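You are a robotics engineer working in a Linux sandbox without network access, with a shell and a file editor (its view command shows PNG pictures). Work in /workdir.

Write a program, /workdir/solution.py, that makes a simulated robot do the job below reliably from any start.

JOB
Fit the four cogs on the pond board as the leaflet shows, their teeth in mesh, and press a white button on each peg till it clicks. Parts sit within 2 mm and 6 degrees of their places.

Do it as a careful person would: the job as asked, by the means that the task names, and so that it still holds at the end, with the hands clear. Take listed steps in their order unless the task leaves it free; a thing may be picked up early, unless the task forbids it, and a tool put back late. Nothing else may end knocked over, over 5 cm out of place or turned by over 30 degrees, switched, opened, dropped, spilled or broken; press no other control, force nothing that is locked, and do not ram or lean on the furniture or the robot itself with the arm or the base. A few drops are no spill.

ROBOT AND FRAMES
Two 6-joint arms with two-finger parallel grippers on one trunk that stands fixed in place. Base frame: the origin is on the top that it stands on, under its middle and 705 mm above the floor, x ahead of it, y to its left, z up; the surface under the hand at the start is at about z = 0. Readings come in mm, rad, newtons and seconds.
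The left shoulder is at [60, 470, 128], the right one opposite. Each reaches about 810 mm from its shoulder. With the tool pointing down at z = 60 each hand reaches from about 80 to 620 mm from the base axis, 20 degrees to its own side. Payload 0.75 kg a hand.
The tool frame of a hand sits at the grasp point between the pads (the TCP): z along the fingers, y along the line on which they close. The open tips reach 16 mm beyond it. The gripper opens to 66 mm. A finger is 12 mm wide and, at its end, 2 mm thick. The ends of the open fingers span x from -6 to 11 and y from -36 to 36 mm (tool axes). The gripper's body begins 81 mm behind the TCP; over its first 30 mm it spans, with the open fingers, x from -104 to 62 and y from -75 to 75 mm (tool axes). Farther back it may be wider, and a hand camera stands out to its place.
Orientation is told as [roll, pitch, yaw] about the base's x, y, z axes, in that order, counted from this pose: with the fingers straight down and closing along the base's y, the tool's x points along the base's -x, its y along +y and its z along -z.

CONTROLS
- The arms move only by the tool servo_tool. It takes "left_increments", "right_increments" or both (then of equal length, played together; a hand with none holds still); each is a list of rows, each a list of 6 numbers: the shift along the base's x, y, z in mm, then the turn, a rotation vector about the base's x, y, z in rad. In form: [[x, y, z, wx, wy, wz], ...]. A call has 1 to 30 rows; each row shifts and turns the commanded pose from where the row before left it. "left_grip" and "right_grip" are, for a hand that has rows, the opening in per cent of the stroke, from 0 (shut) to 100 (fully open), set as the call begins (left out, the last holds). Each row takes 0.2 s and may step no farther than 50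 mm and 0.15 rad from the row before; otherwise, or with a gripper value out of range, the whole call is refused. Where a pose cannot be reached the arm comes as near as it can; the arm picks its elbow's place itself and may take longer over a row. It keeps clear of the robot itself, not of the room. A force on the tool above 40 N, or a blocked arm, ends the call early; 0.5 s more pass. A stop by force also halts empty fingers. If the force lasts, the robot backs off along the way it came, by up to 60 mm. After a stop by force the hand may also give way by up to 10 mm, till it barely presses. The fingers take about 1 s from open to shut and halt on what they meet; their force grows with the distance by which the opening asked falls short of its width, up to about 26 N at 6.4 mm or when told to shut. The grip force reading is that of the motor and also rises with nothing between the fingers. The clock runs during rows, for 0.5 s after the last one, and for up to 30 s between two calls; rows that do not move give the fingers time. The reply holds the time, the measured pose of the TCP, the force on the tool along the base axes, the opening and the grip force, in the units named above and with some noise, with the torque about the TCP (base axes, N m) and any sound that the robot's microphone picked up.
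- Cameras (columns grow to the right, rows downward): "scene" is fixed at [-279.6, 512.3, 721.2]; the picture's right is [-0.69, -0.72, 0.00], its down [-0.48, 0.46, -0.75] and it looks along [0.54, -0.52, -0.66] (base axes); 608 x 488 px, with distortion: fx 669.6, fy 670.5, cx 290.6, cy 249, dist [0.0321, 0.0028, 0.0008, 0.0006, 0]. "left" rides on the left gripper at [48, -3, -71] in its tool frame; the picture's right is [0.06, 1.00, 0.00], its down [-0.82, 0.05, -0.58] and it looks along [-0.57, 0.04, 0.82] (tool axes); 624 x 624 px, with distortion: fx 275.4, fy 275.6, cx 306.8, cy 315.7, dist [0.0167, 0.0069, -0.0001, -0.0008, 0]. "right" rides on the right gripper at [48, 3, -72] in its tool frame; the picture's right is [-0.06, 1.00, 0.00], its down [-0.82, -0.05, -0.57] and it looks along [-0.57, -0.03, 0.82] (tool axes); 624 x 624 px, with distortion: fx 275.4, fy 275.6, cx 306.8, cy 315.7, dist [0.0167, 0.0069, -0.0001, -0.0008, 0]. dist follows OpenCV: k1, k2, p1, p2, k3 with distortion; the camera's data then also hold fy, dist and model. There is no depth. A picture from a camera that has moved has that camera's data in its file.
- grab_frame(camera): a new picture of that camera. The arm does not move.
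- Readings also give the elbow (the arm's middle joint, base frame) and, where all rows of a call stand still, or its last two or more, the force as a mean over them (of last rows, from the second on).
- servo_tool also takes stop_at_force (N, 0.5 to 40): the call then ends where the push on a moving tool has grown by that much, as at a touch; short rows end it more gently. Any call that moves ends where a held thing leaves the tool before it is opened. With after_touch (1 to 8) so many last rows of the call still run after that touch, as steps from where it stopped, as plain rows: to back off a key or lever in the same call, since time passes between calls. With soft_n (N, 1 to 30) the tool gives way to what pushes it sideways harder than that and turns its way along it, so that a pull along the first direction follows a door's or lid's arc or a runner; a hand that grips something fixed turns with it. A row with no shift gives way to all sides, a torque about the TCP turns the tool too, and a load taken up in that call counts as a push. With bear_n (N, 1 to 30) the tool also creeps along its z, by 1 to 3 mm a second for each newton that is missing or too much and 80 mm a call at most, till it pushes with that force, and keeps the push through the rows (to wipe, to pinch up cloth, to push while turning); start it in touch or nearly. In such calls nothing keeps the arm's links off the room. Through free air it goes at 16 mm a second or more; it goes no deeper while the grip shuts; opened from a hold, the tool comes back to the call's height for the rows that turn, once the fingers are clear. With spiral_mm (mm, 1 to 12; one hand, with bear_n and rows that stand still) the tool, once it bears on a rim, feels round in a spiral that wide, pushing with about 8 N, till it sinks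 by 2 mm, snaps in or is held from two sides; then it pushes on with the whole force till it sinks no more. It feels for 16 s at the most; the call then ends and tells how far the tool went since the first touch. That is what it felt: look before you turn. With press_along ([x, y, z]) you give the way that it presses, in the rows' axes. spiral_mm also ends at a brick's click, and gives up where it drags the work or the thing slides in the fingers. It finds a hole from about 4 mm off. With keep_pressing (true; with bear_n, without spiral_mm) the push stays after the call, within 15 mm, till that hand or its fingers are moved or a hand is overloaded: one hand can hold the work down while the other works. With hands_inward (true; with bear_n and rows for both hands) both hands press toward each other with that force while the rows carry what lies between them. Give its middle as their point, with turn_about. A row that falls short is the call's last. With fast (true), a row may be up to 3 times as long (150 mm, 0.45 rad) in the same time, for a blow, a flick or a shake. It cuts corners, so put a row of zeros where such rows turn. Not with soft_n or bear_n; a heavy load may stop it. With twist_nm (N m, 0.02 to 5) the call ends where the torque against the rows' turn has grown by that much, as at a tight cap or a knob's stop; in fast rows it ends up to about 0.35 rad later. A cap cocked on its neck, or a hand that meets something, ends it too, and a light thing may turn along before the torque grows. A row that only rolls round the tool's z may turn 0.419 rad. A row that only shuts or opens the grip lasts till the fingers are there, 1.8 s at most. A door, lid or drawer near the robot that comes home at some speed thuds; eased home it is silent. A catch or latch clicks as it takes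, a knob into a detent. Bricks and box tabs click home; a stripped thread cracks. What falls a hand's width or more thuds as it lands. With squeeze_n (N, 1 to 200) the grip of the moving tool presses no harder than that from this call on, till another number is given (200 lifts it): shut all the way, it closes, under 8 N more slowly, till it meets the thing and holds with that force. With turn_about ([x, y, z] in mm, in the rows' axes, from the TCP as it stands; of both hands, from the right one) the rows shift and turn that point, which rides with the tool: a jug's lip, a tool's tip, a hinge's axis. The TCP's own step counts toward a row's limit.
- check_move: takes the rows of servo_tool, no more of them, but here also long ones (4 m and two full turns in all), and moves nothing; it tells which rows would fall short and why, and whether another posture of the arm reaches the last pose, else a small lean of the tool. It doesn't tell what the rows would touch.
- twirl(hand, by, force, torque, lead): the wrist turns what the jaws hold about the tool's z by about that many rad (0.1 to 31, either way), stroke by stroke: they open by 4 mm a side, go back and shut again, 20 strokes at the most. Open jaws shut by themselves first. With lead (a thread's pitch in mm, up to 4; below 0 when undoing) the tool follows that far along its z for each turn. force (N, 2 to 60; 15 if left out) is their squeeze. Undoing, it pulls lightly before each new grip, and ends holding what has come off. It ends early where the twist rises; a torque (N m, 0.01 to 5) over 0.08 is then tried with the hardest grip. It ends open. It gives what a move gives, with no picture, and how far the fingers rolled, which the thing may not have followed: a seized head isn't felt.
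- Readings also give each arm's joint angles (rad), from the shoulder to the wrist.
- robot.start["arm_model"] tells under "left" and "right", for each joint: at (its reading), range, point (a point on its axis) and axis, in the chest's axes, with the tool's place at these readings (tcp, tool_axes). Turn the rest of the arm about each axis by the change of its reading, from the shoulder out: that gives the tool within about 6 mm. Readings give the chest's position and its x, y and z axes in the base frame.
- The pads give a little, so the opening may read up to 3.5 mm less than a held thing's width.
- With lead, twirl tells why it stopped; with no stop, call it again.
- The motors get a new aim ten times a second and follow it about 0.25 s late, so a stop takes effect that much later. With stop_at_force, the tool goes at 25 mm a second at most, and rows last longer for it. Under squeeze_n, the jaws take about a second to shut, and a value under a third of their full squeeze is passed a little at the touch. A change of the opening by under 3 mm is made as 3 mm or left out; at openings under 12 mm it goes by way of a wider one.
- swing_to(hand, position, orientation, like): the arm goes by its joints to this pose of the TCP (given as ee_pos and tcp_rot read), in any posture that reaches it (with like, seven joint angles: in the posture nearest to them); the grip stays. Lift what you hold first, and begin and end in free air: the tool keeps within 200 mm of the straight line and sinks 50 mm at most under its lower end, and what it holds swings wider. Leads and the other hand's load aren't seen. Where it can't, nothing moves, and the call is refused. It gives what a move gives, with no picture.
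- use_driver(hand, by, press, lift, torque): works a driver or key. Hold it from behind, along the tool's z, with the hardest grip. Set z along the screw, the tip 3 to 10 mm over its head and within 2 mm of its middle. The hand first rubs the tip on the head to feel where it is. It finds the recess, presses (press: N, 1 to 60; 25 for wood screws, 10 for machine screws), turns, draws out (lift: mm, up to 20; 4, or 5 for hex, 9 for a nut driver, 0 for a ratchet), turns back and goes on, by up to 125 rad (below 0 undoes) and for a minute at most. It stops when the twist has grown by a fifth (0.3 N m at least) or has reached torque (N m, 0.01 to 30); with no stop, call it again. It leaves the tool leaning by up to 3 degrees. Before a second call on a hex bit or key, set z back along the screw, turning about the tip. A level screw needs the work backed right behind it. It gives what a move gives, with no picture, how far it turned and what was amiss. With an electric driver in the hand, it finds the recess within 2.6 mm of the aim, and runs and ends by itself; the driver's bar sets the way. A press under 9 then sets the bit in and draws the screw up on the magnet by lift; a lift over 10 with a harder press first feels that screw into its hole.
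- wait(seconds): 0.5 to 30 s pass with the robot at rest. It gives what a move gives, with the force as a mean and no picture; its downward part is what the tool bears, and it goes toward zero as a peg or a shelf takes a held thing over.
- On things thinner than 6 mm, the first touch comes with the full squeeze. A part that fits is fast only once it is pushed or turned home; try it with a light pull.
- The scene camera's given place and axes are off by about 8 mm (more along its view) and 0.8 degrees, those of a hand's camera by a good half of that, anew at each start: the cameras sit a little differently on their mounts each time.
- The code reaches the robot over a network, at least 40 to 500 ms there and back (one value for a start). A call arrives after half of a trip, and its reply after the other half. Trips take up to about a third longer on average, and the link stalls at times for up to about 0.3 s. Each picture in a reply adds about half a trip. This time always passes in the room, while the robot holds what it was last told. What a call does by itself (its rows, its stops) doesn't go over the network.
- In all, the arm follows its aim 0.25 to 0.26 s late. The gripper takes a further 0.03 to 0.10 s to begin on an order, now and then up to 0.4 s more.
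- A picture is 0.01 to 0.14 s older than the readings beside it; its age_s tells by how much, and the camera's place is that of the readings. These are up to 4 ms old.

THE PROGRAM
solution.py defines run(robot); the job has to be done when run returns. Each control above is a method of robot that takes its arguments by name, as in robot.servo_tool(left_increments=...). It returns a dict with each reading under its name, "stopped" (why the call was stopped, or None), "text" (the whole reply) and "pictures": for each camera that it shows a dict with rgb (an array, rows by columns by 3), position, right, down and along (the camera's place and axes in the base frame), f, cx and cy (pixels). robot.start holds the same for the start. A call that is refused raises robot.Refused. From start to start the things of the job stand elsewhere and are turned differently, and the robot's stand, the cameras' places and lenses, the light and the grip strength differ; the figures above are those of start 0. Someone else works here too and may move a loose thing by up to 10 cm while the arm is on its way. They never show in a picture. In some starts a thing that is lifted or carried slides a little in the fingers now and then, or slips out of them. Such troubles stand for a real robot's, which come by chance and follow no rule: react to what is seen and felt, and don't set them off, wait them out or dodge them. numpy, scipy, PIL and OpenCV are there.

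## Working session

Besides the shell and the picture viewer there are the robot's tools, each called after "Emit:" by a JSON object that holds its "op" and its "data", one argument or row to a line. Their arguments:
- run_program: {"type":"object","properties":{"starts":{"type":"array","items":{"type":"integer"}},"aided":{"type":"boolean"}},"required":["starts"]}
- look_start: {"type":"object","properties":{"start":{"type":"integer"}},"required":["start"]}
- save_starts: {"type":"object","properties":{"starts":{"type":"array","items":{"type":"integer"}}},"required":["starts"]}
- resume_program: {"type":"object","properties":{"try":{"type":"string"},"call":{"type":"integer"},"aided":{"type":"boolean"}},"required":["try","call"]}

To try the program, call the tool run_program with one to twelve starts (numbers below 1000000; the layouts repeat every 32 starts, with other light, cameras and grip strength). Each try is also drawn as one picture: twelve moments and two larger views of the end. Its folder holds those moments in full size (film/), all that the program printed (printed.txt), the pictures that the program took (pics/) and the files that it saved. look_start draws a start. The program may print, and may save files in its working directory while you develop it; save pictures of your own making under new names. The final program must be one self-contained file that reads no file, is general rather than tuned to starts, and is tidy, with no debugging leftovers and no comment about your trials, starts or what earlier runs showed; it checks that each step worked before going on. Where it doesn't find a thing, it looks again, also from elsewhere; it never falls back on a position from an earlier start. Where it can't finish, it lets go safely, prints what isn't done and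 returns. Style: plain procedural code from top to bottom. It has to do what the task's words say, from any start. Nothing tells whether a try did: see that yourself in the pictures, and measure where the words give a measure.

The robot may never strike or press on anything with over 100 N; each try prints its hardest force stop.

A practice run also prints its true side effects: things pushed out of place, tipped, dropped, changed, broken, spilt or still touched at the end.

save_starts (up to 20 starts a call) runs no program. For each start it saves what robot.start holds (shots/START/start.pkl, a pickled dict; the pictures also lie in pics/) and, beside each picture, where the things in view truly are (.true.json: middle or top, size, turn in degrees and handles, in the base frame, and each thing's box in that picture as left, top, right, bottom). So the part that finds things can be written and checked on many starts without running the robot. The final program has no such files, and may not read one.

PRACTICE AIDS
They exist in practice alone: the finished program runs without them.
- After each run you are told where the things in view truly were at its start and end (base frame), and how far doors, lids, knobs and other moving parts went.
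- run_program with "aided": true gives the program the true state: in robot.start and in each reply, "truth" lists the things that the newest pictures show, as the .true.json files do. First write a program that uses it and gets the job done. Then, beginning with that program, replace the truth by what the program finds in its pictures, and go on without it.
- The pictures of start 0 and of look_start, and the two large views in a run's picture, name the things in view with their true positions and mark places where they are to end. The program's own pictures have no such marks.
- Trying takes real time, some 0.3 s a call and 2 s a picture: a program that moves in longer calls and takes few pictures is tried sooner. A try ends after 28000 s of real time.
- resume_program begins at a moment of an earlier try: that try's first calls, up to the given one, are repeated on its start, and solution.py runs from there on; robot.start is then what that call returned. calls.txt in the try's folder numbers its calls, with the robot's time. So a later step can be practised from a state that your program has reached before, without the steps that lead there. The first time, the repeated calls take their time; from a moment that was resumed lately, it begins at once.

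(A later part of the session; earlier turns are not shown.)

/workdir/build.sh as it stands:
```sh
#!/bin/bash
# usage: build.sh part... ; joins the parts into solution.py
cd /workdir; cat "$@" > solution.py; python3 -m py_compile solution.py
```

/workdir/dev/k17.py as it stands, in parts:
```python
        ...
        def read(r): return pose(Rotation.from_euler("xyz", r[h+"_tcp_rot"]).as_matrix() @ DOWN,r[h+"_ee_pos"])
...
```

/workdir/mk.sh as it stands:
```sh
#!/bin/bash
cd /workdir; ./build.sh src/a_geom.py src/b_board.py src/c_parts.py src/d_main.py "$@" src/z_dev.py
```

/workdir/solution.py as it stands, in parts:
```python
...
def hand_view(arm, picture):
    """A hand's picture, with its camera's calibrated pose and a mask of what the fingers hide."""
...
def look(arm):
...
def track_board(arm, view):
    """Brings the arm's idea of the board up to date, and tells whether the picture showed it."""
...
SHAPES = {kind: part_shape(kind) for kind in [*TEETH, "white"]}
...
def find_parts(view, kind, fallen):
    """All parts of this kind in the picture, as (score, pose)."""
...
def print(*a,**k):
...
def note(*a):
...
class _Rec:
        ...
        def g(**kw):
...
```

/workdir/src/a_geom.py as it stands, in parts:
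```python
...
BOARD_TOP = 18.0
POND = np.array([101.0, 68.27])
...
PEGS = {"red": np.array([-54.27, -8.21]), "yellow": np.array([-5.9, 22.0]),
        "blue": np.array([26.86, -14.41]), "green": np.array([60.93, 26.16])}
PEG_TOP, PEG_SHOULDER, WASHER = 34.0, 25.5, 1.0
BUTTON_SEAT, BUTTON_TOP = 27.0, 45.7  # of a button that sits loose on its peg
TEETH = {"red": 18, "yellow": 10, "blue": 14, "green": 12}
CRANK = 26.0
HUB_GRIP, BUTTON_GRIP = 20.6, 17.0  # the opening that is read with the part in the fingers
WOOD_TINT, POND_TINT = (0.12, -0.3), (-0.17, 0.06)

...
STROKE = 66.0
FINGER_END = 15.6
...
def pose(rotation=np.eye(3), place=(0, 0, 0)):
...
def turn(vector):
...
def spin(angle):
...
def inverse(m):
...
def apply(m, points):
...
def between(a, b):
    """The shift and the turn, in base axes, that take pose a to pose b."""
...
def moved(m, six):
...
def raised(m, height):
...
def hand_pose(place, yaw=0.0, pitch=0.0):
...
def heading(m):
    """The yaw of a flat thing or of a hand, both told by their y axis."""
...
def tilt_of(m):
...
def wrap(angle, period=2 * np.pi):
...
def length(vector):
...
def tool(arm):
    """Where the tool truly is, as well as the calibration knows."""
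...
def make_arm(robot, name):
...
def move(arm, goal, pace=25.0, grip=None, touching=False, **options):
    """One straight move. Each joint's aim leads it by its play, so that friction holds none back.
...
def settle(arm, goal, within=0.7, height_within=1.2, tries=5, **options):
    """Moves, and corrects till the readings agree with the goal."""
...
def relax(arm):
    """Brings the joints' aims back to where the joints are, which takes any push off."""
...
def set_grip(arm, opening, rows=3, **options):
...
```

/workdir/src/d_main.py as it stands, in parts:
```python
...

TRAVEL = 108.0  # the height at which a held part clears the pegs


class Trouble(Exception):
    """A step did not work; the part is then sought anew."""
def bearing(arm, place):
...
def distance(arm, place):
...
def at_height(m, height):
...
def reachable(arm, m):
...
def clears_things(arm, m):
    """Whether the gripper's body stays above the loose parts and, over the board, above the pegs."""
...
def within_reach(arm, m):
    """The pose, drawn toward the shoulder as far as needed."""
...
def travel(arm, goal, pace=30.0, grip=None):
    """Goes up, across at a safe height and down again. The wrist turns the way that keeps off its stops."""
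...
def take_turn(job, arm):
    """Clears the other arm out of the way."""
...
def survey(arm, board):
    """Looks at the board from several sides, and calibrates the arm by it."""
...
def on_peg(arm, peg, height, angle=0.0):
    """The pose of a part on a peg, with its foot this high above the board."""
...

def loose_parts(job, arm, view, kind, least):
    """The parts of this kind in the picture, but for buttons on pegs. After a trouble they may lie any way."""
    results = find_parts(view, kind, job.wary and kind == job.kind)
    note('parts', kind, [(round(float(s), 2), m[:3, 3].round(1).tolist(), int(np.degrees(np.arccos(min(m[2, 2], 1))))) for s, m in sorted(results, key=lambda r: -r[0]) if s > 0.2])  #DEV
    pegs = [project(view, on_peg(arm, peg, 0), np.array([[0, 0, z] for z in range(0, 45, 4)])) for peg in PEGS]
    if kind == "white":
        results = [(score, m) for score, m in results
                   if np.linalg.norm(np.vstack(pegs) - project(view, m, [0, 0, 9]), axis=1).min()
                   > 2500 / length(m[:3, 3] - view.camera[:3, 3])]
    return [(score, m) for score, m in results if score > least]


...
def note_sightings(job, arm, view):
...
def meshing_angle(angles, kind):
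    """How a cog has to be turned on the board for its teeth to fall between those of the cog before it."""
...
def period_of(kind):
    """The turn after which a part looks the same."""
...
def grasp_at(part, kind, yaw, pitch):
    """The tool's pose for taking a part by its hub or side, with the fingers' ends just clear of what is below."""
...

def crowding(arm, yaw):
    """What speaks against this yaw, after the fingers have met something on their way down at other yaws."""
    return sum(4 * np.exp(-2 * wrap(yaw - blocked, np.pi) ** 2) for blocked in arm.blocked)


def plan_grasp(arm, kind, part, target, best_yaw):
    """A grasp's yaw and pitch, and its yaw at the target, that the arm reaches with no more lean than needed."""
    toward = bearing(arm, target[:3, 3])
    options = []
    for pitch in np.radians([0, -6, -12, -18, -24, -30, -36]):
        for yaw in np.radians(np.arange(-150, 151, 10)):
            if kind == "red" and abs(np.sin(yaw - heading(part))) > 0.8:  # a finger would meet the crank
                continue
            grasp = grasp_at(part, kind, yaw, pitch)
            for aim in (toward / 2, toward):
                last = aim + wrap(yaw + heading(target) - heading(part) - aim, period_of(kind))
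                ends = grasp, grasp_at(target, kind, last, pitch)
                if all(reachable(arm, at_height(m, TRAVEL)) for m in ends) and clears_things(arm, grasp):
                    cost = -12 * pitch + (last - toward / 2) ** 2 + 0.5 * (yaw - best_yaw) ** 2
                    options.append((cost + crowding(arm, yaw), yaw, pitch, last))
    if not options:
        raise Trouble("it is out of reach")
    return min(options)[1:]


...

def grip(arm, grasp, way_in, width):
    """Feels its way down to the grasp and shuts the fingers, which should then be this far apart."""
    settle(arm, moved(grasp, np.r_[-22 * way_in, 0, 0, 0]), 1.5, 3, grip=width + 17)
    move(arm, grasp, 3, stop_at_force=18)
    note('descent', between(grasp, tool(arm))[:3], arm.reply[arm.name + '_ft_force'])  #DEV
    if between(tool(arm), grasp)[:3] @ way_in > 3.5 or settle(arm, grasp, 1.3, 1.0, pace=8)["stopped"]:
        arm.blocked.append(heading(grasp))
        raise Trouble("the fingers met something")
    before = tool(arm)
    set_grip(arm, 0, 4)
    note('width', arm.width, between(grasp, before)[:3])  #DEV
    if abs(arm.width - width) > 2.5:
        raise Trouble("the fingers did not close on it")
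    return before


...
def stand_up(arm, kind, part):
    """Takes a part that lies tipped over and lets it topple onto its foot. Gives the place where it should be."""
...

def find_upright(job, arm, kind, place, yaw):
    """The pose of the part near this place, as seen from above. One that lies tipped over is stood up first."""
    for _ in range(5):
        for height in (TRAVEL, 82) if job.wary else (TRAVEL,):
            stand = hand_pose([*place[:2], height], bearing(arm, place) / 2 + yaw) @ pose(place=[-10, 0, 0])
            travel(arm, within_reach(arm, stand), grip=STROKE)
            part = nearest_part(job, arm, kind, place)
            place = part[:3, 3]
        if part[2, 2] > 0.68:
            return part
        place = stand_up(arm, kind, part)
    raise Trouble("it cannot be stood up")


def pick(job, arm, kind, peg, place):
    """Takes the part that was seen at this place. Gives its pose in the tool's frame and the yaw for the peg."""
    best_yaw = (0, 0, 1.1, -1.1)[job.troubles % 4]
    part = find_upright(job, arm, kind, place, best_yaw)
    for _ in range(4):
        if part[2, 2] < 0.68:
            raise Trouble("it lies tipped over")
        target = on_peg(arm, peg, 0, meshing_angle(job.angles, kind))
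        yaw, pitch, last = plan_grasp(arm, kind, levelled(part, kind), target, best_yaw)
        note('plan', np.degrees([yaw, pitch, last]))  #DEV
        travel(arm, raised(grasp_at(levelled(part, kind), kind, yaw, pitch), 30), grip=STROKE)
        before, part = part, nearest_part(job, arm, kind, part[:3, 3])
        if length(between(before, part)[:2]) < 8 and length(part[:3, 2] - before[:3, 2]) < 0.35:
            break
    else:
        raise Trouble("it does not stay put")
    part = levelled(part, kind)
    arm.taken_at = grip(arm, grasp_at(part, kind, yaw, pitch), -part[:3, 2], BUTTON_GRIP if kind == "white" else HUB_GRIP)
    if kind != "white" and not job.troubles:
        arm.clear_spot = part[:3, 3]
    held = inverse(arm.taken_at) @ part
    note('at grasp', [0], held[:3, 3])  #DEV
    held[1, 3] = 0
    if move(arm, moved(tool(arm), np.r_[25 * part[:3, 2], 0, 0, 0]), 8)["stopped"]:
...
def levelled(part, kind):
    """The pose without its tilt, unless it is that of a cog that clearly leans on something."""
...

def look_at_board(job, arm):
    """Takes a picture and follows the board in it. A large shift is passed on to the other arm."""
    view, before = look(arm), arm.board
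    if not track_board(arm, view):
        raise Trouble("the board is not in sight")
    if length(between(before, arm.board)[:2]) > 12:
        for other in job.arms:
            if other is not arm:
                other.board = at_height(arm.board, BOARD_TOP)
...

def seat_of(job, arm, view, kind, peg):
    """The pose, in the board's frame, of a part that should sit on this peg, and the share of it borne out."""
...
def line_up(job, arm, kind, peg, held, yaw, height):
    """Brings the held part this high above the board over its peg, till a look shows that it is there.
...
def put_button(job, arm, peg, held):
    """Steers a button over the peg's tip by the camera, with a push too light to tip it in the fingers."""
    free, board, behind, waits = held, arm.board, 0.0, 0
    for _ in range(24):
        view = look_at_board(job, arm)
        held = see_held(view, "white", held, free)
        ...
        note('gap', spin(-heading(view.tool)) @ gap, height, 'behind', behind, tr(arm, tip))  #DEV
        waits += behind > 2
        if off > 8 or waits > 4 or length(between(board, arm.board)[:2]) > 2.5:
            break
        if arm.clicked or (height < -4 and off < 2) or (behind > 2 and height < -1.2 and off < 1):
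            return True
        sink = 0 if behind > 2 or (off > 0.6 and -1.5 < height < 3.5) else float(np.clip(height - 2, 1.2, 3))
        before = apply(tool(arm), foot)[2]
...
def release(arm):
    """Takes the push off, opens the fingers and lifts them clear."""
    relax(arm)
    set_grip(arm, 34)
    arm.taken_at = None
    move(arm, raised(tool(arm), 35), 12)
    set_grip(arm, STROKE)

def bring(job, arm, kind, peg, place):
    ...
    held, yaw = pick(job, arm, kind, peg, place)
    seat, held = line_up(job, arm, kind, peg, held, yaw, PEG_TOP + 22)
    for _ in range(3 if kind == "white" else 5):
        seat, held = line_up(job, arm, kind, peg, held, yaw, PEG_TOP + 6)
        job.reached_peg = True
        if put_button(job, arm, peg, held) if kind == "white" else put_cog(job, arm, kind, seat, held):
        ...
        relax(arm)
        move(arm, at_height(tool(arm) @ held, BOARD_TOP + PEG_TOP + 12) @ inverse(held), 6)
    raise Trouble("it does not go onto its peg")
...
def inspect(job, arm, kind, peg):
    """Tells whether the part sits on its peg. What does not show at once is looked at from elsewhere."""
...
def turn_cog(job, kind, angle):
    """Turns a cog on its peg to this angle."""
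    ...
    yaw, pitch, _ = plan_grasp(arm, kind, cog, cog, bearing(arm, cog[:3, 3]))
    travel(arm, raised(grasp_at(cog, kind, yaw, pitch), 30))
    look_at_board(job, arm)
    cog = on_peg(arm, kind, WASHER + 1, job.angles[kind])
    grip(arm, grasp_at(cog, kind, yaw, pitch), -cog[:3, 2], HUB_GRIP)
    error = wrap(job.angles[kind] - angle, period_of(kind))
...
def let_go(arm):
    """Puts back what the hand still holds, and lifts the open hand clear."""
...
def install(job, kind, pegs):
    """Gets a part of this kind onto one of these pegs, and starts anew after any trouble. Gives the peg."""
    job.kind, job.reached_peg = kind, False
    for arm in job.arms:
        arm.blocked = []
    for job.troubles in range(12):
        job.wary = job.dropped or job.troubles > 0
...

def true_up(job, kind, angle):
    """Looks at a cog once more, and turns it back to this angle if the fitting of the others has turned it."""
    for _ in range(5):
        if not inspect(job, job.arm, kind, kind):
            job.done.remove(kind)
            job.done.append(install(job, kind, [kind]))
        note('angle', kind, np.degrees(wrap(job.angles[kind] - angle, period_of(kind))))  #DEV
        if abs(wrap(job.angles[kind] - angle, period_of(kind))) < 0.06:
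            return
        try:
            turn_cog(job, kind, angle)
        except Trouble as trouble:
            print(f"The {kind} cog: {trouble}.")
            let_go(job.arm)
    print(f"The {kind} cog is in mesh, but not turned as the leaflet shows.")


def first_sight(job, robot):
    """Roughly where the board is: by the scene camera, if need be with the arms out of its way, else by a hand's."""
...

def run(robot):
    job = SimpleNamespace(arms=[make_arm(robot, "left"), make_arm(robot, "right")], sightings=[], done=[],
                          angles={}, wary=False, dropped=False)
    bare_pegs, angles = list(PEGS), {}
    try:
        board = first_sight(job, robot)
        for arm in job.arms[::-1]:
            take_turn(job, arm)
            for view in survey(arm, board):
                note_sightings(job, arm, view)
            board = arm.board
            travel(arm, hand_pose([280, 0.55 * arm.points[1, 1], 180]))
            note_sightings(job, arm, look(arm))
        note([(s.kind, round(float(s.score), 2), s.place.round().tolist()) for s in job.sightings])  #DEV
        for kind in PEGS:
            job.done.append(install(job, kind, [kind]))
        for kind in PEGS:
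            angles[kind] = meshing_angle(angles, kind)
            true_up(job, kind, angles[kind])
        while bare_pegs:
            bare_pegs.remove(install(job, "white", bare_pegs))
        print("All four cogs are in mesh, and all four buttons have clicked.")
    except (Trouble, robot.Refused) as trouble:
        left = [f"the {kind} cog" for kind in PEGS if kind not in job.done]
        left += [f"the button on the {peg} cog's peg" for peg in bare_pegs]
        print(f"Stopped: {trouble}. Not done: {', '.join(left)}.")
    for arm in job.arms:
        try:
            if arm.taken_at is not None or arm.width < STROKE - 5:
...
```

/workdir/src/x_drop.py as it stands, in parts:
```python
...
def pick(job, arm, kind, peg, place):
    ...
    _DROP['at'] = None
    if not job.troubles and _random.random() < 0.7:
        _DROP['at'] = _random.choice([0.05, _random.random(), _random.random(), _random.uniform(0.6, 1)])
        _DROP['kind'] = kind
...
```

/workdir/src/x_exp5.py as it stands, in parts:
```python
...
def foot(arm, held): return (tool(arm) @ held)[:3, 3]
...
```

```bash
cd /workdir; python3 - <<'E'
p='src/d_main.py'; s=open(p).read()
def rep(a,b,n=1):
    global s
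    assert s.count(a)>=1,a
    s=s.replace(a,b)

# the toy as an obstacle
a=s.index('def crowding'); b=s.index('def plan_grasp')
s=s[:a]+'''def finger_room(width):
    """Points that fill the room which the fingers' lower parts need to close on something this wide."""
    return np.array([[x, side * y, FINGER_END - up] for up in range(0, 43, 6) for side in (-1, 1)
                     for x in np.linspace(-0.4 - up / 3, 10.1 + up / 5, 5)
                     for y in np.linspace(width / 2 + 2.5, width / 2 + 9 + up / 2, 5)])


def toy_columns(job):
    """What stands on the board, as upright columns: x, y, radius and top."""
    columns = [[*PEGS[peg], 4, PEG_TOP] for peg in PEGS] + [[*PEGS[peg], 9.2, BUTTON_TOP] for peg in job.buttoned]
    for kind in job.done:
        columns += [[*PEGS[kind], 2 * TEETH[kind] + 3.5, 10], [*PEGS[kind], 10.8, 25]]
    if "red" in job.done:
        columns.append([*PEGS["red"] + CRANK * spin(job.angles["red"])[:2, 0], 4.5, 29])
    return np.array(columns)


def crowding(arm, grasp, room, columns):
    """What speaks against a grasp: fingers that would meet the toy, or a yaw at which they have met something."""
    points = apply(inverse(arm.board) @ grasp, room)
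    aside = np.linalg.norm(points[:, None, :2] - columns[:, :2], axis=2)
    in_columns = np.minimum(columns[:, 2] - aside, columns[:, 3] - points[:, 2:]).max()
    in_board = np.c_[POND + 3 - np.abs(points[:, :2]), -points[:, 2]].min(1).max()
    return (2 * max(in_columns + 1, in_board + 1, 0)
            + sum(4 * np.exp(-2 * wrap(heading(grasp) - yaw, np.pi) ** 2) for yaw in arm.blocked))


'''+s[b:]
rep('def plan_grasp(arm, kind','def plan_grasp(job, arm, kind')
rep('plan_grasp(arm, kind','plan_grasp(job, arm, kind')
rep('''    toward = bearing(arm, target[:3, 3])
    options = []
''','''    toward, room, columns = bearing(arm, target[:3, 3]), finger_room(GRIP_WIDTHS[kind]), toy_columns(job)
    options = []
''')
rep('cost + crowding(arm, yaw), yaw','cost + crowding(arm, grasp, room, columns), yaw')

a=s.index('def grip('); b=s.index('def find_upright')
s=s[:a]+'''def grip(arm, grasp, way_in, width, spare=16):
    """Feels its way down to the grasp with this much opening to spare, and shuts the fingers to this width."""
    away = between(tool(arm), grasp)[:3] @ way_in
    settle(arm, moved(grasp, np.r_[(8 - away) * way_in, 0, 0, 0]), 1.5, 3, grip=width + spare)
    move(arm, grasp, 3, stop_at_force=18)
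    note('descent', between(grasp, tool(arm))[:3], arm.reply[arm.name + '_ft_force'])  #DEV
    arm.blocked.append(heading(grasp))
    if between(tool(arm), grasp)[:3] @ way_in > 3.5 or settle(arm, grasp, 1.3, 1.0, pace=8)["stopped"]:
        move(arm, moved(tool(arm), np.r_[(8 - away) * way_in, 0, 0, 0]), 8)
        raise Trouble("the fingers met something")
    before = tool(arm)
    set_grip(arm, 0, 4)
    note('width', arm.width, between(grasp, before)[:3])  #DEV
    if abs(arm.width - width) > 2.5:
        set_grip(arm, width + spare)
        move(arm, moved(tool(arm), np.r_[(8 - away) * way_in, 0, 0, 0]), 8)
        raise Trouble("the fingers did not close on it")
    arm.blocked = []
    return before


def leaned(place, way, angle):
    """A frame at this place whose z axis leans by this angle toward this bearing."""
    return pose(spin(way) @ turn([0, angle, 0]), place)


def rescue_grasps(arm, kind, part):
    """Ways to take a part that lies awkwardly, each with a cost: a button by its middle, a cog by its upper edge."""
    tilt, toward = tilt_of(part), np.arctan2(part[1, 2], part[0, 2])
    if kind == "white":
        return [(0.3 * np.sin(tilt) * abs(np.sin(2 * way)) + 0.04 * abs(depth - 4 * (len(arm.blocked) < 2)),
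                 leaned(apply(part, [0, 0, 8]), toward + way, lean), hand_pose([4, 0, FINGER_END - depth]))
                for way in np.arange(16) * np.pi / 8 for lean in LEANS for depth in (4, 0, -3)]
    edge = apply(part, [0, 0, 4.5]) - max(2 * TEETH[kind] - 11, 13) * leaned([0, 0, 0], toward, tilt)[:3, 0]
    lean = max(tilt - np.pi / 2, LEANS[0])
    return [(0, leaned(edge, toward + way, side * lean), hand_pose([0, 4, FINGER_END], np.pi / 2))
            for way, side in ((0, 1), (np.pi, -1))]


def plan_rescue(job, arm, kind, part):
    """The tool's poses for taking a part that lies awkwardly, and for letting it go on a clear spot near upright."""
    corners, room, columns = np.vstack(SHAPES[kind]), finger_room(18 if kind == "white" else 9), toy_columns(job)
    spot = np.r_[part[:2, 3], apply(part, corners)[:, 2].min()] if arm.clear_spot is None else arm.clear_spot
    options = []
    for cost, frame, hand in rescue_grasps(arm, kind, part):
        grasp = frame @ hand
        if reachable(arm, grasp) and clears_things(arm, grasp):
            cost += crowding(arm, grasp, room, columns) + 0.1 * tilt_of(frame) ** 2 + 0.02 * abs(heading(grasp))
            for lean in LEANS:
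                end = leaned(spot, bearing(arm, spot) - heading(hand), lean) @ hand
                after = end @ inverse(grasp) @ part
                end = raised(end, spot[2] + 2.5 - apply(after, corners)[:, 2].min())
                if reachable(arm, end) and clears_things(arm, end):
                    upright = max(tilt_of(after), 0.4 if kind == "white" else 0.9)
                    options.append((cost + upright + 0.1 * lean ** 2, grasp, end))
    if not options:
        raise Trouble("it lies awkwardly, out of reach")
    note('rescue cost', min(o[0] for o in options))  #DEV
    return min(options, key=lambda option: option[0])[1:]


def rescue(job, arm, kind, part):
    """Carries a part that lies awkwardly to a clear spot and lets it topple onto its foot. Gives its new place."""
    grasp, end = plan_rescue(job, arm, kind, part)
    note('STAND UP', np.degrees(tilt_of(part)), 'to', np.degrees(tilt_of(end @ inverse(grasp) @ part)), np.degrees(heading(grasp)), grasp[:3, 2], end[:3, 2], end[:3, 3])  #DEV
    width, spare = (18, 10) if kind == "white" else (8, 16)
    travel(arm, grasp @ pose(place=[0, 0, -55]), grip=width + spare)
    arm.taken_at = grip(arm, grasp, grasp[:3, 2], width, spare)
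    move(arm, raised(grasp, 25), 8)
    for m in (grasp, end):
        travel(arm, within_reach(arm, at_height(m, TRAVEL + 3 * TEETH.get(kind, 0))))
    travel(arm, raised(end, 15))
    move(arm, end, 5, touching=True)
    set_grip(arm, 40 if kind == "white" else STROKE)
    arm.taken_at = None
    move(arm, raised(end @ pose(place=[0, 0, -25]), 15), 12)
    return (end @ inverse(grasp) @ part)[:3, 3]


'''+s[b:]
rep('''One that lies tipped over is stood up first."""''','''One that lies awkwardly is moved first."""''')
rep('''        if part[2, 2] > 0.68:
            return part
        place = stand_up(arm, kind, part)
''','''        hemmed_in = len(arm.blocked) % 3 == 2 and (kind == "white" or tilt_of(part) > 0.4)
        if tilt_of(part) < 0.82 and not hemmed_in:
            return part
        place = rescue(job, arm, kind, part)
''')
rep('if part[2, 2] < 0.68:','if tilt_of(part) > 0.82:')
rep('''        travel(arm, raised(grasp_at(levelled(part, kind), kind, yaw, pitch), 30), grip=STROKE)
''','''        travel(arm, above(arm, grasp_at(levelled(part, kind), kind, yaw, pitch)), grip=STROKE)
''')
rep('''def find_upright(''','''def above(arm, grasp):
    """The pose for a last look before a grasp. Near the board the open fingers stay above the pegs."""
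    near_board = (np.abs(apply(inverse(arm.board), grasp[:3, 3])[:2]) < POND + 15).all()
    return at_height(grasp, max(grasp[2, 3] + 30, 90 * near_board))


def find_upright(''')
rep('''BUTTON_GRIP if kind == "white" else HUB_GRIP)''','''GRIP_WIDTHS[kind])''')
rep('''-cog[:3, 2], HUB_GRIP)''','''-cog[:3, 2], GRIP_WIDTHS[kind])''')
rep('''travel(arm, raised(grasp_at(cog, kind, yaw, pitch), 30))''','''travel(arm, above(arm, grasp_at(cog, kind, yaw, pitch)))''')
rep('''TRAVEL = 108.0  # the height at which a held part clears the pegs
''','''TRAVEL = 108.0  # the height at which a held part clears the pegs
LEANS = np.radians(np.arange(-40, 41, 5))
''')

# following the board
a=s.index('def look_at_board'); b=s.index('def seat_of')
s=s[:a]+'''def look_at_board(job, arm):
    view = look(arm)
    if not follow_board(job, arm, view):
        raise Trouble("the board is not in sight")
    return view


'''+s[b:]
rep('''def loose_parts(job, arm, view, kind, least):
    """The parts of this kind in the picture, but for buttons on pegs. After a trouble they may lie any way."""
    results = find_parts(view, kind, job.wary and kind == job.kind)
''','''def follow_board(job, arm, view):
    """Follows the board in the picture, and tells whether it showed. A large shift is passed on to the other arm."""
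    before = arm.board
    in_sight = track_board(arm, view)
    if length(between(before, arm.board)[:2]) > 12:
        for other in job.arms:
            if other is not arm:
                other.board = at_height(arm.board, BOARD_TOP)
    return in_sight


def loose_parts(job, arm, view, kind, least):
    """The parts of this kind in the picture, but for buttons on pegs. After a trouble they may lie any way."""
    wary = job.wary and kind == job.kind
    if wary:
        follow_board(job, arm, view)
    results = find_parts(view, kind, wary)
''')

# the button's way onto the peg
rep('''    free, board, behind, waits = held, arm.board, 0.0, 0
''','''    free, board, behind, waits = held, arm.board, 0.0, 0
    slack = 2 + max(distance(arm, tool(arm)[:3, 3]) - 480, 0) / 50  # how far the arm may lag without touching
''')
rep('waits += behind > 2','waits += behind > slack')
rep('(behind > 2 and height < -1.2 and off < 1)','(behind > slack and height < -1.2 and off < 1)')
rep('sink = 0 if behind > 2 or (off','sink = 0 if behind > slack or (off')
rep('''    """Takes the push off, opens the fingers and lifts them clear."""
    relax(arm)
    set_grip(arm, 34)
    arm.taken_at = None
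    move(arm, raised(tool(arm), 35), 12)
''','''    """Opens the fingers and lifts them clear."""
    set_grip(arm, 34)
    arm.taken_at = None
    move(arm, raised(tool(arm), 35), 12)
''')
rep('''    seat, held = line_up(job, arm, kind, peg, held, yaw, PEG_TOP + 22)
    for _ in range(3 if kind == "white" else 5):
        seat, held = line_up(job, arm, kind, peg, held, yaw, PEG_TOP + 6)
''','''    for _ in range(4):
        for height in (PEG_TOP + 22, PEG_TOP + 6):
            seat, held = line_up(job, arm, kind, peg, held, yaw, height)
''')
rep('BOARD_TOP + PEG_TOP + 12) @ inverse(held), 6)','BOARD_TOP + PEG_TOP + 15) @ inverse(held), 6)')

a=s.index('def true_up'); b=s.index('def first_sight')
s=s[:a]+'''def true_up(job, kind, angle):
    """Looks at a cog once more, and turns it back to this angle if the work after it has turned it."""
    for _ in range(5):
        try:
            if not inspect(job, job.arm, kind, kind):
                raise Trouble("it is not seen on its peg")
            note('angle', kind, np.degrees(wrap(job.angles[kind] - angle, period_of(kind))))  #DEV
            if abs(wrap(job.angles[kind] - angle, period_of(kind))) < 0.06:
                return True
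            turn_cog(job, kind, angle)
        except Trouble as trouble:
            print(f"The {kind} cog: {trouble}.")
            let_go(job.arm)
    return False


'''+s[b:]
a=s.index('def run(robot)'); b=s.index('    for arm in job.arms:\n        try:\n            if arm.taken_at')
s=s[:a]+'''def run(robot):
    job = SimpleNamespace(arms=[make_arm(robot, "left"), make_arm(robot, "right")], sightings=[], done=[],
                          buttoned=[], angles={}, wary=False, dropped=False)
    try:
        board = first_sight(job, robot)
        for arm in job.arms[::-1]:
            take_turn(job, arm)
            for view in survey(arm, board):
                note_sightings(job, arm, view)
            board = arm.board
            travel(arm, hand_pose([280, 0.55 * arm.points[1, 1], 180]))
            note_sightings(job, arm, look(arm))
        note([(s.kind, round(float(s.score), 2), s.place.round().tolist()) for s in job.sightings])  #DEV
        for kind in PEGS:
            job.done.append(install(job, kind, [kind]))
        for _ in PEGS:
            job.buttoned.append(install(job, "white", [peg for peg in PEGS if peg not in job.buttoned]))
        angles = {}
        for kind in PEGS:
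            angles[kind] = meshing_angle(angles, kind)
            if not true_up(job, kind, angles[kind]):
                print(f"Not done: turning the {kind} cog as the leaflet shows.")
        print("All four cogs are in mesh, and all four buttons have clicked.")
    except (Trouble, robot.Refused) as trouble:
        left = [f"the {kind} cog" for kind in PEGS if kind not in job.done]
        left += [f"the button on the {peg} cog's peg" for peg in PEGS if peg not in job.buttoned]
        print(f"Stopped: {trouble}. Not done: {', '.join(left) or 'the last check'}.")
'''+s[b:]
open(p,'w').write(s)

p='src/a_geom.py'; s=open(p).read()
rep('''HUB_GRIP, BUTTON_GRIP = 20.6, 17.0  # the opening that is read with the part in the fingers
''','''GRIP_WIDTHS = {**dict.fromkeys(TEETH, 20.6), "white": 17.0}  # as read with the part in the fingers
''')
open(p,'w').write(s)
E
./mk.sh src/x_drop.py
cat > dev/k37.py <<'E'
import sys,pickle,time; sys.path[:0]=['.']
import numpy as np
import solution as S
from types import SimpleNamespace as N
def case(run,call,kind,done,butt):
    log,kp=pickle.load(open(f'runs/{run}/log.pkl','rb'))
    k=[k for k in kp if k[1]=='view' and k[0]<=call][-1]
    arm=N(**k[3]); arm.blocked=[]
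    view=S.hand_view(arm,log[k[0]][2]['pictures'][arm.name])
    job=N(arms=[arm],done=done,buttoned=butt,angles={'red':0,'yellow':.6,'blue':.14},wary=True,kind=kind)
    for sc,m in S.loose_parts(job,arm,view,kind,.45):
        print(run,k[0],kind,round(sc,2),m[:3,3],round(np.degrees(S.tilt_of(m))))
        if S.tilt_of(m)<.82:
            t=time.time(); p=S.levelled(m,kind); y,pi,l=S.plan_grasp(job,arm,kind,p,S.on_peg(arm,'green',0),0)
            print('  grasp',np.degrees([y,pi]),'crowd',S.crowding(arm,S.grasp_at(p,kind,y,pi),S.finger_room(S.GRIP_WIDTHS[kind]),S.toy_columns(job)),round(time.time()-t,1))
        try:
            t=time.time(); g,e=S.plan_rescue(job,arm,kind,m)
            print('  rescue head',round(np.degrees(S.heading(g))),g[:3,2],'mid',S.apply(S.inverse(g)@m,[0,0,8]),'after',round(np.degrees(S.tilt_of(e@S.inverse(g)@m))),round(time.time()-t,1))
        except S.Trouble as x: print('  ',x)
A=list(S.PEGS)
case('018_start208',243,'green',A[:3],[])
case('018_start211',646,'white',A,['red','yellow'])
case('018_start211',516,'white',A,['red','yellow'])
case('018_start212',556,'white',A,['red','yellow','green'])
case('018_start212',581,'white',A,['red','yellow','green'])
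case('018_start213',527,'white',A,['red','yellow'])
case('018_start213',222,'blue',A[:2],[])
case('018_start213',138,'yellow',A[:1],[])
E
python3 dev/k37.py 2>&1 | grep -v "^\[\] \(board\|parts\)"
```

```text
018_start208 243 green 0.74 [349.67  76.75  35.08] 38
  grasp [-30. -24.] crowd 0 0.0
[] rescue cost 0.99
  rescue head 42 [ 0.43 -0.48 -0.77] mid [ 4.   -6.12 27.59] after 48 0.0
018_start211 646 white 0.8 [262.92 106.68  25.68] 88
[] rescue cost 1.26
  rescue head 59 [ 0.  0. -1.] mid [ 4.  -0.  18.6] after 53 0.9
018_start211 515 white 0.79 [189.45  80.15  29.12] 2
  grasp [60.  0.] crowd 0 0.1
[] rescue cost 0.43
  rescue head 51 [-0.06 -0.07 -1.  ] mid [ 4.   0.  11.6] after 4 1.1
018_start212 556 white 0.52 [282.58 147.78  35.28] 151
[] rescue cost 1.72
  rescue head -52 [-0.26  0.33 -0.91] mid [ 4.   0.  11.6] after 88 0.9
018_start212 579 white 0.61 [285.86 146.19  18.93] 1
  grasp [-40.   0.] crowd 0 0.1
[] rescue cost 0.42
  rescue head -50 [ 0.  0. -1.] mid [ 4.   0.  11.6] after 1 0.9
018_start213 527 white 0.76 [197.42  93.8   17.33] 0
  grasp [0. 0.] crowd 0 0.1
[] rescue cost 0.4
  rescue head -10 [ 0.  0. -1.] mid [ 4.  -0.  11.6] after 0 0.9
018_start213 527 white 0.83 [256.52 130.39  13.21] 162
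[] rescue cost 1.92
  rescue head -162 [-0.61 -0.2  -0.77] mid [ 4.  -0.  11.6] after 97 0.7
018_start213 220 blue 0.76 [279.83 -17.75  39.2 ] 42
  grasp [10. -6.] crowd 0 0.1
   it lies awkwardly, out of reach
018_start213 138 yellow 0.63 [231.15 -16.49  41.48] 130
[] rescue cost 1.01
  rescue head 28 [ 0.3  -0.57 -0.77] mid [ 4.   3.5 28.6] after 50 0.0
```

```bash
cd /workdir; cat >> src/x_drop.py <<'E'
_true_up = true_up
def true_up(job, kind, angle):
    if kind == 'red':
        k = _random.choice(list(PEGS))
        inspect(job, job.arm, k, k)
        note('SPOIL', k)
        turn_cog(job, k, job.angles[k] + 0.15)
    return _true_up(job, kind, angle)
E
sed -i 's/_random.random() < 0.7/_random.random() < 0.5/; s/_random.choice(\[0.05, _random.random(), _random.random(), _random.uniform(0.6, 1)\])/_random.choice([_random.random(), _random.uniform(0.6, 1), _random.uniform(0.75, 1)])/' src/x_drop.py; ./mk.sh src/x_drop.py; python3 -c "import solution"
```

```text
(no output)
```

Emit:
{"op": "run_program", "data": {
  "starts": [208,211,214,215,216,217],
  "aided": true
}}

```text
start 208: the program ran to its end; ended at 873 s after 669 calls; force stops 0; side effects: none; picture: runs/019_start208/film.png
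truly, at the start (base frame, mm): cog board middle [335.0, 101.0, 26.0], turned -92.0 degrees; red cog middle [318.0, 433.0, 20.0], turned 79.0 degrees; yellow cog middle [251.0, -94.0, 18.0], turned 24.0 degrees; blue cog middle [341.0, -132.0, 18.0], turned 68.0 degrees; green cog middle [325.0, 318.0, 18.0], turned 41.0 degrees; peg button middle [232.0, 425.0, 15.0], turned -91.0 degrees; peg button middle [235.0, 365.0, 15.0], turned -91.0 degrees; peg button middle [240.0, 305.0, 15.0], turned -91.0 degrees; peg button middle [262.0, -167.0, 15.0], turned -86.0 degrees; wooden play tray middle [295.0, -123.0, 7.0], turned -86.0 degrees; teal fish ball middle [478.0, 434.0, 52.0], turned -90.0 degrees; wooden play tray middle [281.0, 394.0, 7.0], turned -91.0 degrees; leaflet middle [569.0, 78.0, 133.0], turned -88.0 degrees; green and orange spiky ball middle [579.0, 419.0, 59.0], turned 11.0 degrees; clear scalloped dish middle [531.0, 458.0, 15.0], turned -90.0 degrees; pink and blue spiky ball middle [535.0, 519.0, 59.0], turned 13.0 degrees
truly, at the end (base frame, mm): cog board middle [336.0, 101.0, 26.0], turned -92.0 degrees; red cog middle [330.0, 155.0, 33.0], turned -91.0 degrees; yellow cog middle [358.0, 106.0, 31.0], turned 17.0 degrees; blue cog middle [321.0, 74.0, 31.0], turned 47.0 degrees; green cog middle [360.0, 39.0, 31.0], turned 52.0 degrees; peg button middle [358.0, 106.0, 53.0], turned -116.0 degrees; peg button middle [321.0, 75.0, 53.0], turned 123.0 degrees; peg button middle [329.0, 155.0, 53.0], turned -106.0 degrees; peg button middle [360.0, 39.0, 53.0], turned -56.0 degrees; red cube block middle [330.0, -390.0, 16.0], turned -90.0 degrees; blue cylinder block middle [308.0, -443.0, 19.0], turned -73.0 degrees; wooden play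 tray middle [281.0, 394.0, 7.0], turned -91.0 degrees; blue stacking ring middle [285.0, -320.0, 9.0], turned -90.0 degrees; yellow triangle block middle [335.0, -493.0, 19.0], turned -56.0 degrees; green stacking ring middle [365.0, -265.0, 9.0], turned -90.0 degrees; shape sorter lid middle [463.0, -465.0, 89.0], turned to -0.0 degrees (shut 0.0, open 115.0)
truly, parts that move: shape sorter lid turns from 0 (shut) to 115 (open) degrees: -0 at the start, -0 to -0 on the way, -0 at the end; top grey drawer slides from 0 (shut) to 296 (open) mm: 0 at the start, 0 to 0 on the way, 0 at the end
The blue part: the move was stopped.
The green part: the move was stopped.
The white part: the move was stopped.
The white part: the fingers met something.
The white part: the fingers did not close on it.
All four cogs are in mesh, and all four buttons have clicked.

start 211: the program ran to its end; ended at 676 s after 559 calls; force stops 0; side effects: none; picture: runs/019_start211/film.png
truly, at the start (base frame, mm): cog board middle [251.0, 68.0, 26.0], turned 3.0 degrees; red cog middle [334.0, 363.0, 20.0], turned 79.0 degrees; yellow cog middle [249.0, -133.0, 18.0], turned 36.0 degrees; blue cog middle [346.0, -151.0, 18.0], turned 80.0 degrees; green cog middle [341.0, 248.0, 18.0], turned 41.0 degrees; peg button middle [248.0, 354.0, 15.0], turned -91.0 degrees; peg button middle [251.0, 294.0, 15.0], turned -91.0 degrees; peg button middle [256.0, 234.0, 15.0], turned -91.0 degrees; peg button middle [276.0, -203.0, 15.0], turned -74.0 degrees; wooden play tray middle [299.0, -152.0, 7.0], turned -74.0 degrees; leaflet middle [585.0, 12.0, 133.0], turned -95.0 degrees; wooden play tray middle [298.0, 323.0, 7.0], turned -91.0 degrees; green stacking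 ring middle [365.0, -315.0, 9.0], turned -90.0 degrees; yellow stacking ring middle [500.0, -325.0, 61.0], turned -90.0 degrees; orange stacking ring middle [500.0, -325.0, 43.0], turned -90.0 degrees; teal fish ball middle [478.0, 384.0, 52.0], turned -90.0 degrees
truly, at the end (base frame, mm): cog board middle [251.0, 68.0, 26.0], turned 3.0 degrees; red cog middle [198.0, 57.0, 33.0], turned 5.0 degrees; yellow cog middle [244.0, 90.0, 31.0], turned 74.0 degrees; blue cog middle [279.0, 55.0, 31.0], turned 114.0 degrees; green cog middle [310.0, 98.0, 31.0], turned 25.0 degrees; peg button middle [198.0, 57.0, 53.0], turned -128.0 degrees; peg button middle [244.0, 89.0, 53.0], turned -129.0 degrees; peg button middle [310.0, 98.0, 53.0], turned -97.0 degrees; peg button middle [279.0, 55.0, 53.0], turned -42.0 degrees; blue stacking ring middle [285.0, -370.0, 9.0], turned -90.0 degrees; wooden play tray middle [298.0, 323.0, 7.0], turned -91.0 degrees; red cube block middle [330.0, -440.0, 16.0], turned -90.0 degrees; blue cylinder block middle [308.0, -493.0, 19.0], turned -73.0 degrees; green stacking ring middle [365.0, -315.0, 9.0], turned -90.0 degrees; yellow triangle block middle [335.0, -543.0, 19.0], turned -56.0 degrees; teal fish ball middle [478.0, 384.0, 52.0], turned -90.0 degrees
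truly, parts that move: shape sorter lid turns from 0 (shut) to 115 (open) degrees: -0 at the start, -0 to -0 on the way, -0 at the end; top grey drawer slides from 0 (shut) to 296 (open) mm: 0 at the start, 0 to 0 on the way, 0 at the end
The red part: the move was stopped.
The white part: the move was stopped.
All four cogs are in mesh, and all four buttons have clicked.

start 214: the program ran to its end; ended at 593 s after 334 calls; force stops 0; side effects: none; picture: runs/019_start214/film.png
truly, at the start (base frame, mm): cog board middle [324.0, 40.0, 26.0], turned 7.0 degrees; red cog middle [308.0, 382.0, 20.0], turned 86.0 degrees; yellow cog middle [251.0, -143.0, 18.0], turned 20.0 degrees; blue cog middle [339.0, -187.0, 18.0], turned 64.0 degrees; green cog middle [329.0, 268.0, 18.0], turned 48.0 degrees; peg button middle [223.0, 363.0, 15.0], turned -84.0 degrees; peg button middle [233.0, 304.0, 15.0], turned -84.0 degrees; peg button middle [245.0, 245.0, 15.0], turned -84.0 degrees; peg button middle [257.0, -217.0, 15.0], turned -90.0 degrees; teal fish ball middle [478.0, 384.0, 52.0], turned -90.0 degrees; wooden play tray middle [293.0, -175.0, 7.0], turned -90.0 degrees; wooden play tray middle [276.0, 338.0, 7.0], turned -84.0 degrees; green and orange spiky ball middle [579.0, 369.0, 59.0], turned 11.0 degrees; leaflet middle [589.0, -14.0, 133.0], turned -99.0 degrees; clear scalloped dish middle [531.0, 408.0, 15.0], turned -90.0 degrees; green stacking ring middle [365.0, -315.0, 9.0], turned -90.0 degrees
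truly, at the end (base frame, mm): cog board middle [324.0, 40.0, 26.0], turned 7.0 degrees; red cog middle [271.0, 25.0, 33.0], turned 8.0 degrees; yellow cog middle [269.0, -149.0, 18.0], turned -54.0 degrees; blue cog middle [339.0, -187.0, 18.0], turned 64.0 degrees; green cog middle [329.0, 268.0, 18.0], turned 48.0 degrees; peg button middle [223.0, 363.0, 15.0], turned -84.0 degrees; peg button middle [233.0, 304.0, 15.0], turned -84.0 degrees; peg button middle [245.0, 245.0, 15.0], turned -84.0 degrees; peg button middle [257.0, -217.0, 15.0], turned -90.0 degrees; blue stacking ring middle [285.0, -370.0, 9.0], turned -90.0 degrees; wooden play tray middle [276.0, 338.0, 7.0], turned -84.0 degrees; red cube block middle [330.0, -440.0, 16.0], turned -90.0 degrees; green stacking ring middle [365.0, -315.0, 9.0], turned -90.0 degrees; blue cylinder block middle [308.0, -493.0, 19.0], turned -73.0 degrees; yellow triangle block middle [335.0, -543.0, 19.0], turned -56.0 degrees; teal fish ball middle [478.0, 384.0, 52.0], turned -90.0 degrees
truly, parts that move: left birch drawer slides from 0 (shut) to 304 (open) mm: 0 at the start, 0 to 0 on the way, 0 at the end; shape sorter lid turns from 0 (shut) to 115 (open) degrees: -0 at the start, -0 to -0 on the way, -0 at the end
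The yellow part: the move was stopped.
The yellow part: the fingers did not close on it.
The yellow part: the fingers did not close on it.
The yellow part: the fingers did not close on it.
The yellow part: the fingers did not close on it.
The yellow part: the fingers did not close on it.
The yellow part: the fingers did not close on it.
The yellow part: the fingers did not close on it.
The yellow part: the fingers did not close on it.
The yellow part: the fingers did not close on it.
The yellow part: the fingers did not close on it.
The yellow part: the fingers did not close on it.
Stopped: the yellow part could not be fitted. Not done: the yellow cog, the blue cog, the green cog, the button on the red cog's peg, the button on the yellow cog's peg, the button on the blue cog's peg, the button on the green cog's peg.

start 215: the program ran to its end; ended at 985 s after 764 calls; force stops 0; side effects: none; picture: runs/019_start215/film.png
truly, at the start (base frame, mm): cog board middle [323.0, 51.0, 26.0], turned -88.0 degrees; red cog middle [314.0, 367.0, 20.0], turned 84.0 degrees; yellow cog middle [278.0, -136.0, 18.0], turned 17.0 degrees; blue cog middle [364.0, -184.0, 18.0], turned 61.0 degrees; green cog middle [331.0, 253.0, 18.0], turned 46.0 degrees; peg button middle [229.0, 351.0, 15.0], turned -86.0 degrees; peg button middle [237.0, 291.0, 15.0], turned -86.0 degrees; peg button middle [247.0, 232.0, 15.0], turned -86.0 degrees; peg button middle [281.0, -210.0, 15.0], turned -93.0 degrees; teal fish ball middle [478.0, 384.0, 52.0], turned -90.0 degrees; wooden play tray middle [281.0, 324.0, 7.0], turned -86.0 degrees; wooden play tray middle [319.0, -170.0, 7.0], turned -93.0 degrees; green and orange spiky ball middle [579.0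, 369.0, 59.0], turned 11.0 degrees; clear scalloped dish middle [531.0, 408.0, 15.0], turned -90.0 degrees; pink and blue spiky ball middle [536.0, 469.0, 59.0], turned 13.0 degrees; green stacking ring middle [365.0, -315.0, 9.0], turned -90.0 degrees
truly, at the end (base frame, mm): cog board middle [325.0, 62.0, 26.0], turned -86.0 degrees; red cog middle [313.0, 115.0, 33.0], turned -86.0 degrees; yellow cog middle [347.0, 69.0, 31.0], turned 20.0 degrees; blue cog middle [313.0, 34.0, 31.0], turned 101.0 degrees; green cog middle [356.0, 4.0, 31.0], turned 178.0 degrees; peg button middle [313.0, 34.0, 53.0], turned -97.0 degrees; peg button middle [313.0, 115.0, 53.0], turned -113.0 degrees; peg button middle [347.0, 70.0, 53.0], turned -113.0 degrees; peg button middle [356.0, 4.0, 53.0], turned -46.0 degrees; blue stacking ring middle [285.0, -370.0, 9.0], turned -90.0 degrees; wooden play tray middle [281.0, 324.0, 7.0], turned -86.0 degrees; red cube block middle [330.0, -440.0, 16.0], turned -90.0 degrees; blue cylinder block middle [308.0, -493.0, 19.0], turned -73.0 degrees; green stacking ring middle [365.0, -315.0, 9.0], turned -90.0 degrees; teal fish ball middle [478.0, 384.0, 52.0], turned -90.0 degrees; yellow triangle block middle [335.0, -543.0, 19.0], turned -56.0 degrees
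truly, parts that move: shape sorter lid turns from 0 (shut) to 115 (open) degrees: -0 at the start, -0 to -0 on the way, -0 at the end; top grey drawer slides from 0 (shut) to 296 (open) mm: 0 at the start, 0 to 0 on the way, 0 at the end
The red part: the move was stopped.
The yellow part: the move was stopped.
The blue part: the move was stopped.
The green part: the move was stopped.
The green part: it is out of reach.
The green part: the board is not in sight.
The white part: the move was stopped.
The white part: the move was stopped.
All four cogs are in mesh, and all four buttons have clicked.

start 216: the program ran to its end; ended at 774 s after 604 calls; force stops 0; side effects: none; picture: runs/019_start216/film.png
truly, at the start (base frame, mm): cog board middle [327.0, 141.0, 26.0], turned -98.0 degrees; red cog middle [309.0, 467.0, 20.0], turned 78.0 degrees; yellow cog middle [268.0, -45.0, 18.0], turned 20.0 degrees; blue cog middle [356.0, -88.0, 18.0], turned 64.0 degrees; green cog middle [314.0, 352.0, 18.0], turned 40.0 degrees; peg button middle [223.0, 461.0, 15.0], turned -92.0 degrees; peg button middle [224.0, 401.0, 15.0], turned -92.0 degrees; peg button middle [228.0, 340.0, 15.0], turned -92.0 degrees; peg button middle [274.0, -119.0, 15.0], turned -90.0 degrees; shape sorter lid middle [463.0, -415.0, 89.0], turned to -0.0 degrees (shut 0.0, open 115.0); shape sorter box middle [465.0, -415.0, 43.0], turned -90.0 degrees; yellow triangle block middle [335.0, -443.0, 19.0], turned -56.0 degrees; green hexagon block middle [308.0, -499.0, 19.0], turned -39.0 degrees; blue cylinder block middle [308.0, -393.0, 19.0], turned -73.0 degrees; red cube block middle [330.0, -340.0, 16.0], turned -90.0 degrees; music box middle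 [510.0, -630.0, 39.0], turned -90.0 degrees
truly, at the end (base frame, mm): cog board middle [327.0, 142.0, 26.0], turned -98.0 degrees; red cog middle [327.0, 196.0, 33.0], turned -97.0 degrees; yellow cog middle [349.0, 144.0, 31.0], turned -27.0 degrees; blue cog middle [309.0, 117.0, 31.0], turned 41.0 degrees; green cog middle [344.0, 78.0, 31.0], turned 16.0 degrees; peg button middle [309.0, 117.0, 53.0], turned -120.0 degrees; peg button middle [349.0, 144.0, 53.0], turned -113.0 degrees; peg button middle [344.0, 78.0, 53.0], turned -70.0 degrees; blue cylinder block middle [308.0, -393.0, 19.0], turned -73.0 degrees; red cube block middle [330.0, -340.0, 16.0], turned -90.0 degrees; wooden play tray middle [272.0, 429.0, 7.0], turned -92.0 degrees; yellow triangle block middle [335.0, -443.0, 19.0], turned -56.0 degrees; blue stacking ring middle [285.0, -270.0, 9.0], turned -90.0 degrees; green hexagon block middle [308.0, -499.0, 19.0], turned -39.0 degrees; shape sorter lid middle [463.0, -415.0, 89.0], turned to -0.0 degrees (shut 0.0, open 115.0); green stacking ring middle [365.0, -215.0, 9.0], turned -90.0 degrees
truly, parts that move: shape sorter lid turns from 0 (shut) to 115 (open) degrees: -0 at the start, -0 to -0 on the way, -0 at the end
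The red part: the move was stopped.
The yellow part: the move was stopped.
The blue part: the move was stopped.
The white part: the move was stopped.
The white part: the move was stopped.
All four cogs are in mesh, and all four buttons have clicked.

start 217: the program ran to its end; ended at 712 s after 451 calls; force stops 0; side effects: none; picture: runs/019_start217/film.png
truly, at the start (base frame, mm): cog board middle [357.0, 38.0, 26.0], turned -94.0 degrees; red cog middle [321.0, 354.0, 20.0], turned 80.0 degrees; yellow cog middle [258.0, -142.0, 18.0], turned 21.0 degrees; blue cog middle [346.0, -184.0, 18.0], turned 65.0 degrees; green cog middle [331.0, 239.0, 18.0], turned 42.0 degrees; peg button middle [235.0, 343.0, 15.0], turned -90.0 degrees; peg button middle [239.0, 283.0, 15.0], turned -90.0 degrees; peg button middle [246.0, 224.0, 15.0], turned -90.0 degrees; peg button middle [265.0, -215.0, 15.0], turned -89.0 degrees; wooden play tray middle [300.0, -173.0, 7.0], turned -89.0 degrees; wooden play tray middle [285.0, 314.0, 7.0], turned -90.0 degrees; teal fish ball middle [478.0, 384.0, 52.0], turned -90.0 degrees; green stacking ring middle [365.0, -315.0, 9.0], turned -90.0 degrees; yellow stacking ring middle [500.0, -325.0, 61.0], turned -90.0 degrees; green and orange spiky ball middle [579.0, 369.0, 59.0], turned 11.0 degrees; orange stacking ring middle [500.0, -325.0, 43.0], turned -90.0 degrees
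truly, at the end (base frame, mm): cog board middle [357.0, 38.0, 26.0], turned -94.0 degrees; red cog middle [352.0, 92.0, 33.0], turned -94.0 degrees; yellow cog middle [366.0, -2.0, 34.0], turned -64.0 degrees; blue cog middle [346.0, -184.0, 18.0], turned 65.0 degrees; green cog middle [331.0, 239.0, 18.0], turned 42.0 degrees; peg button middle [235.0, 343.0, 15.0], turned -90.0 degrees; peg button middle [239.0, 283.0, 15.0], turned -90.0 degrees; peg button middle [246.0, 224.0, 15.0], turned -90.0 degrees; peg button middle [265.0, -215.0, 15.0], turned -89.0 degrees; blue stacking ring middle [285.0, -370.0, 9.0], turned -90.0 degrees; red cube block middle [330.0, -440.0, 16.0], turned -90.0 degrees; wooden play tray middle [285.0, 314.0, 7.0], turned -90.0 degrees; blue cylinder block middle [308.0, -493.0, 19.0], turned -73.0 degrees; green stacking ring middle [365.0, -315.0, 9.0], turned -90.0 degrees; yellow triangle block middle [335.0, -543.0, 19.0], turned -56.0 degrees; teal fish ball middle [478.0, 384.0, 52.0], turned -90.0 degrees
truly, parts that move: top grey drawer slides from 0 (shut) to 296 (open) mm: 0 at the start, 0 to 0 on the way, 0 at the end; shape sorter lid turns from 0 (shut) to 115 (open) degrees: -0 at the start, -0 to -0 on the way, -0 at the end
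The red part: the move was stopped.
The yellow part: the move was stopped.
The yellow part: it lies awkwardly, out of reach.
The yellow part: the part is not where it was seen.
The yellow part: it lies awkwardly, out of reach.
The yellow part: it lies awkwardly, out of reach.
The yellow part: it lies awkwardly, out of reach.
The yellow part: the part is not where it was seen.
The yellow part: it lies awkwardly, out of reach.
The yellow part: it lies awkwardly, out of reach.
The yellow part: it lies awkwardly, out of reach.
The yellow part: the part is not where it was seen.
The yellow part: it lies awkwardly, out of reach.
Stopped: the yellow part could not be fitted. Not done: the yellow cog, the blue cog, the green cog, the button on the red cog's peg, the button on the yellow cog's peg, the button on the blue cog's peg, the button on the green cog's peg.
```

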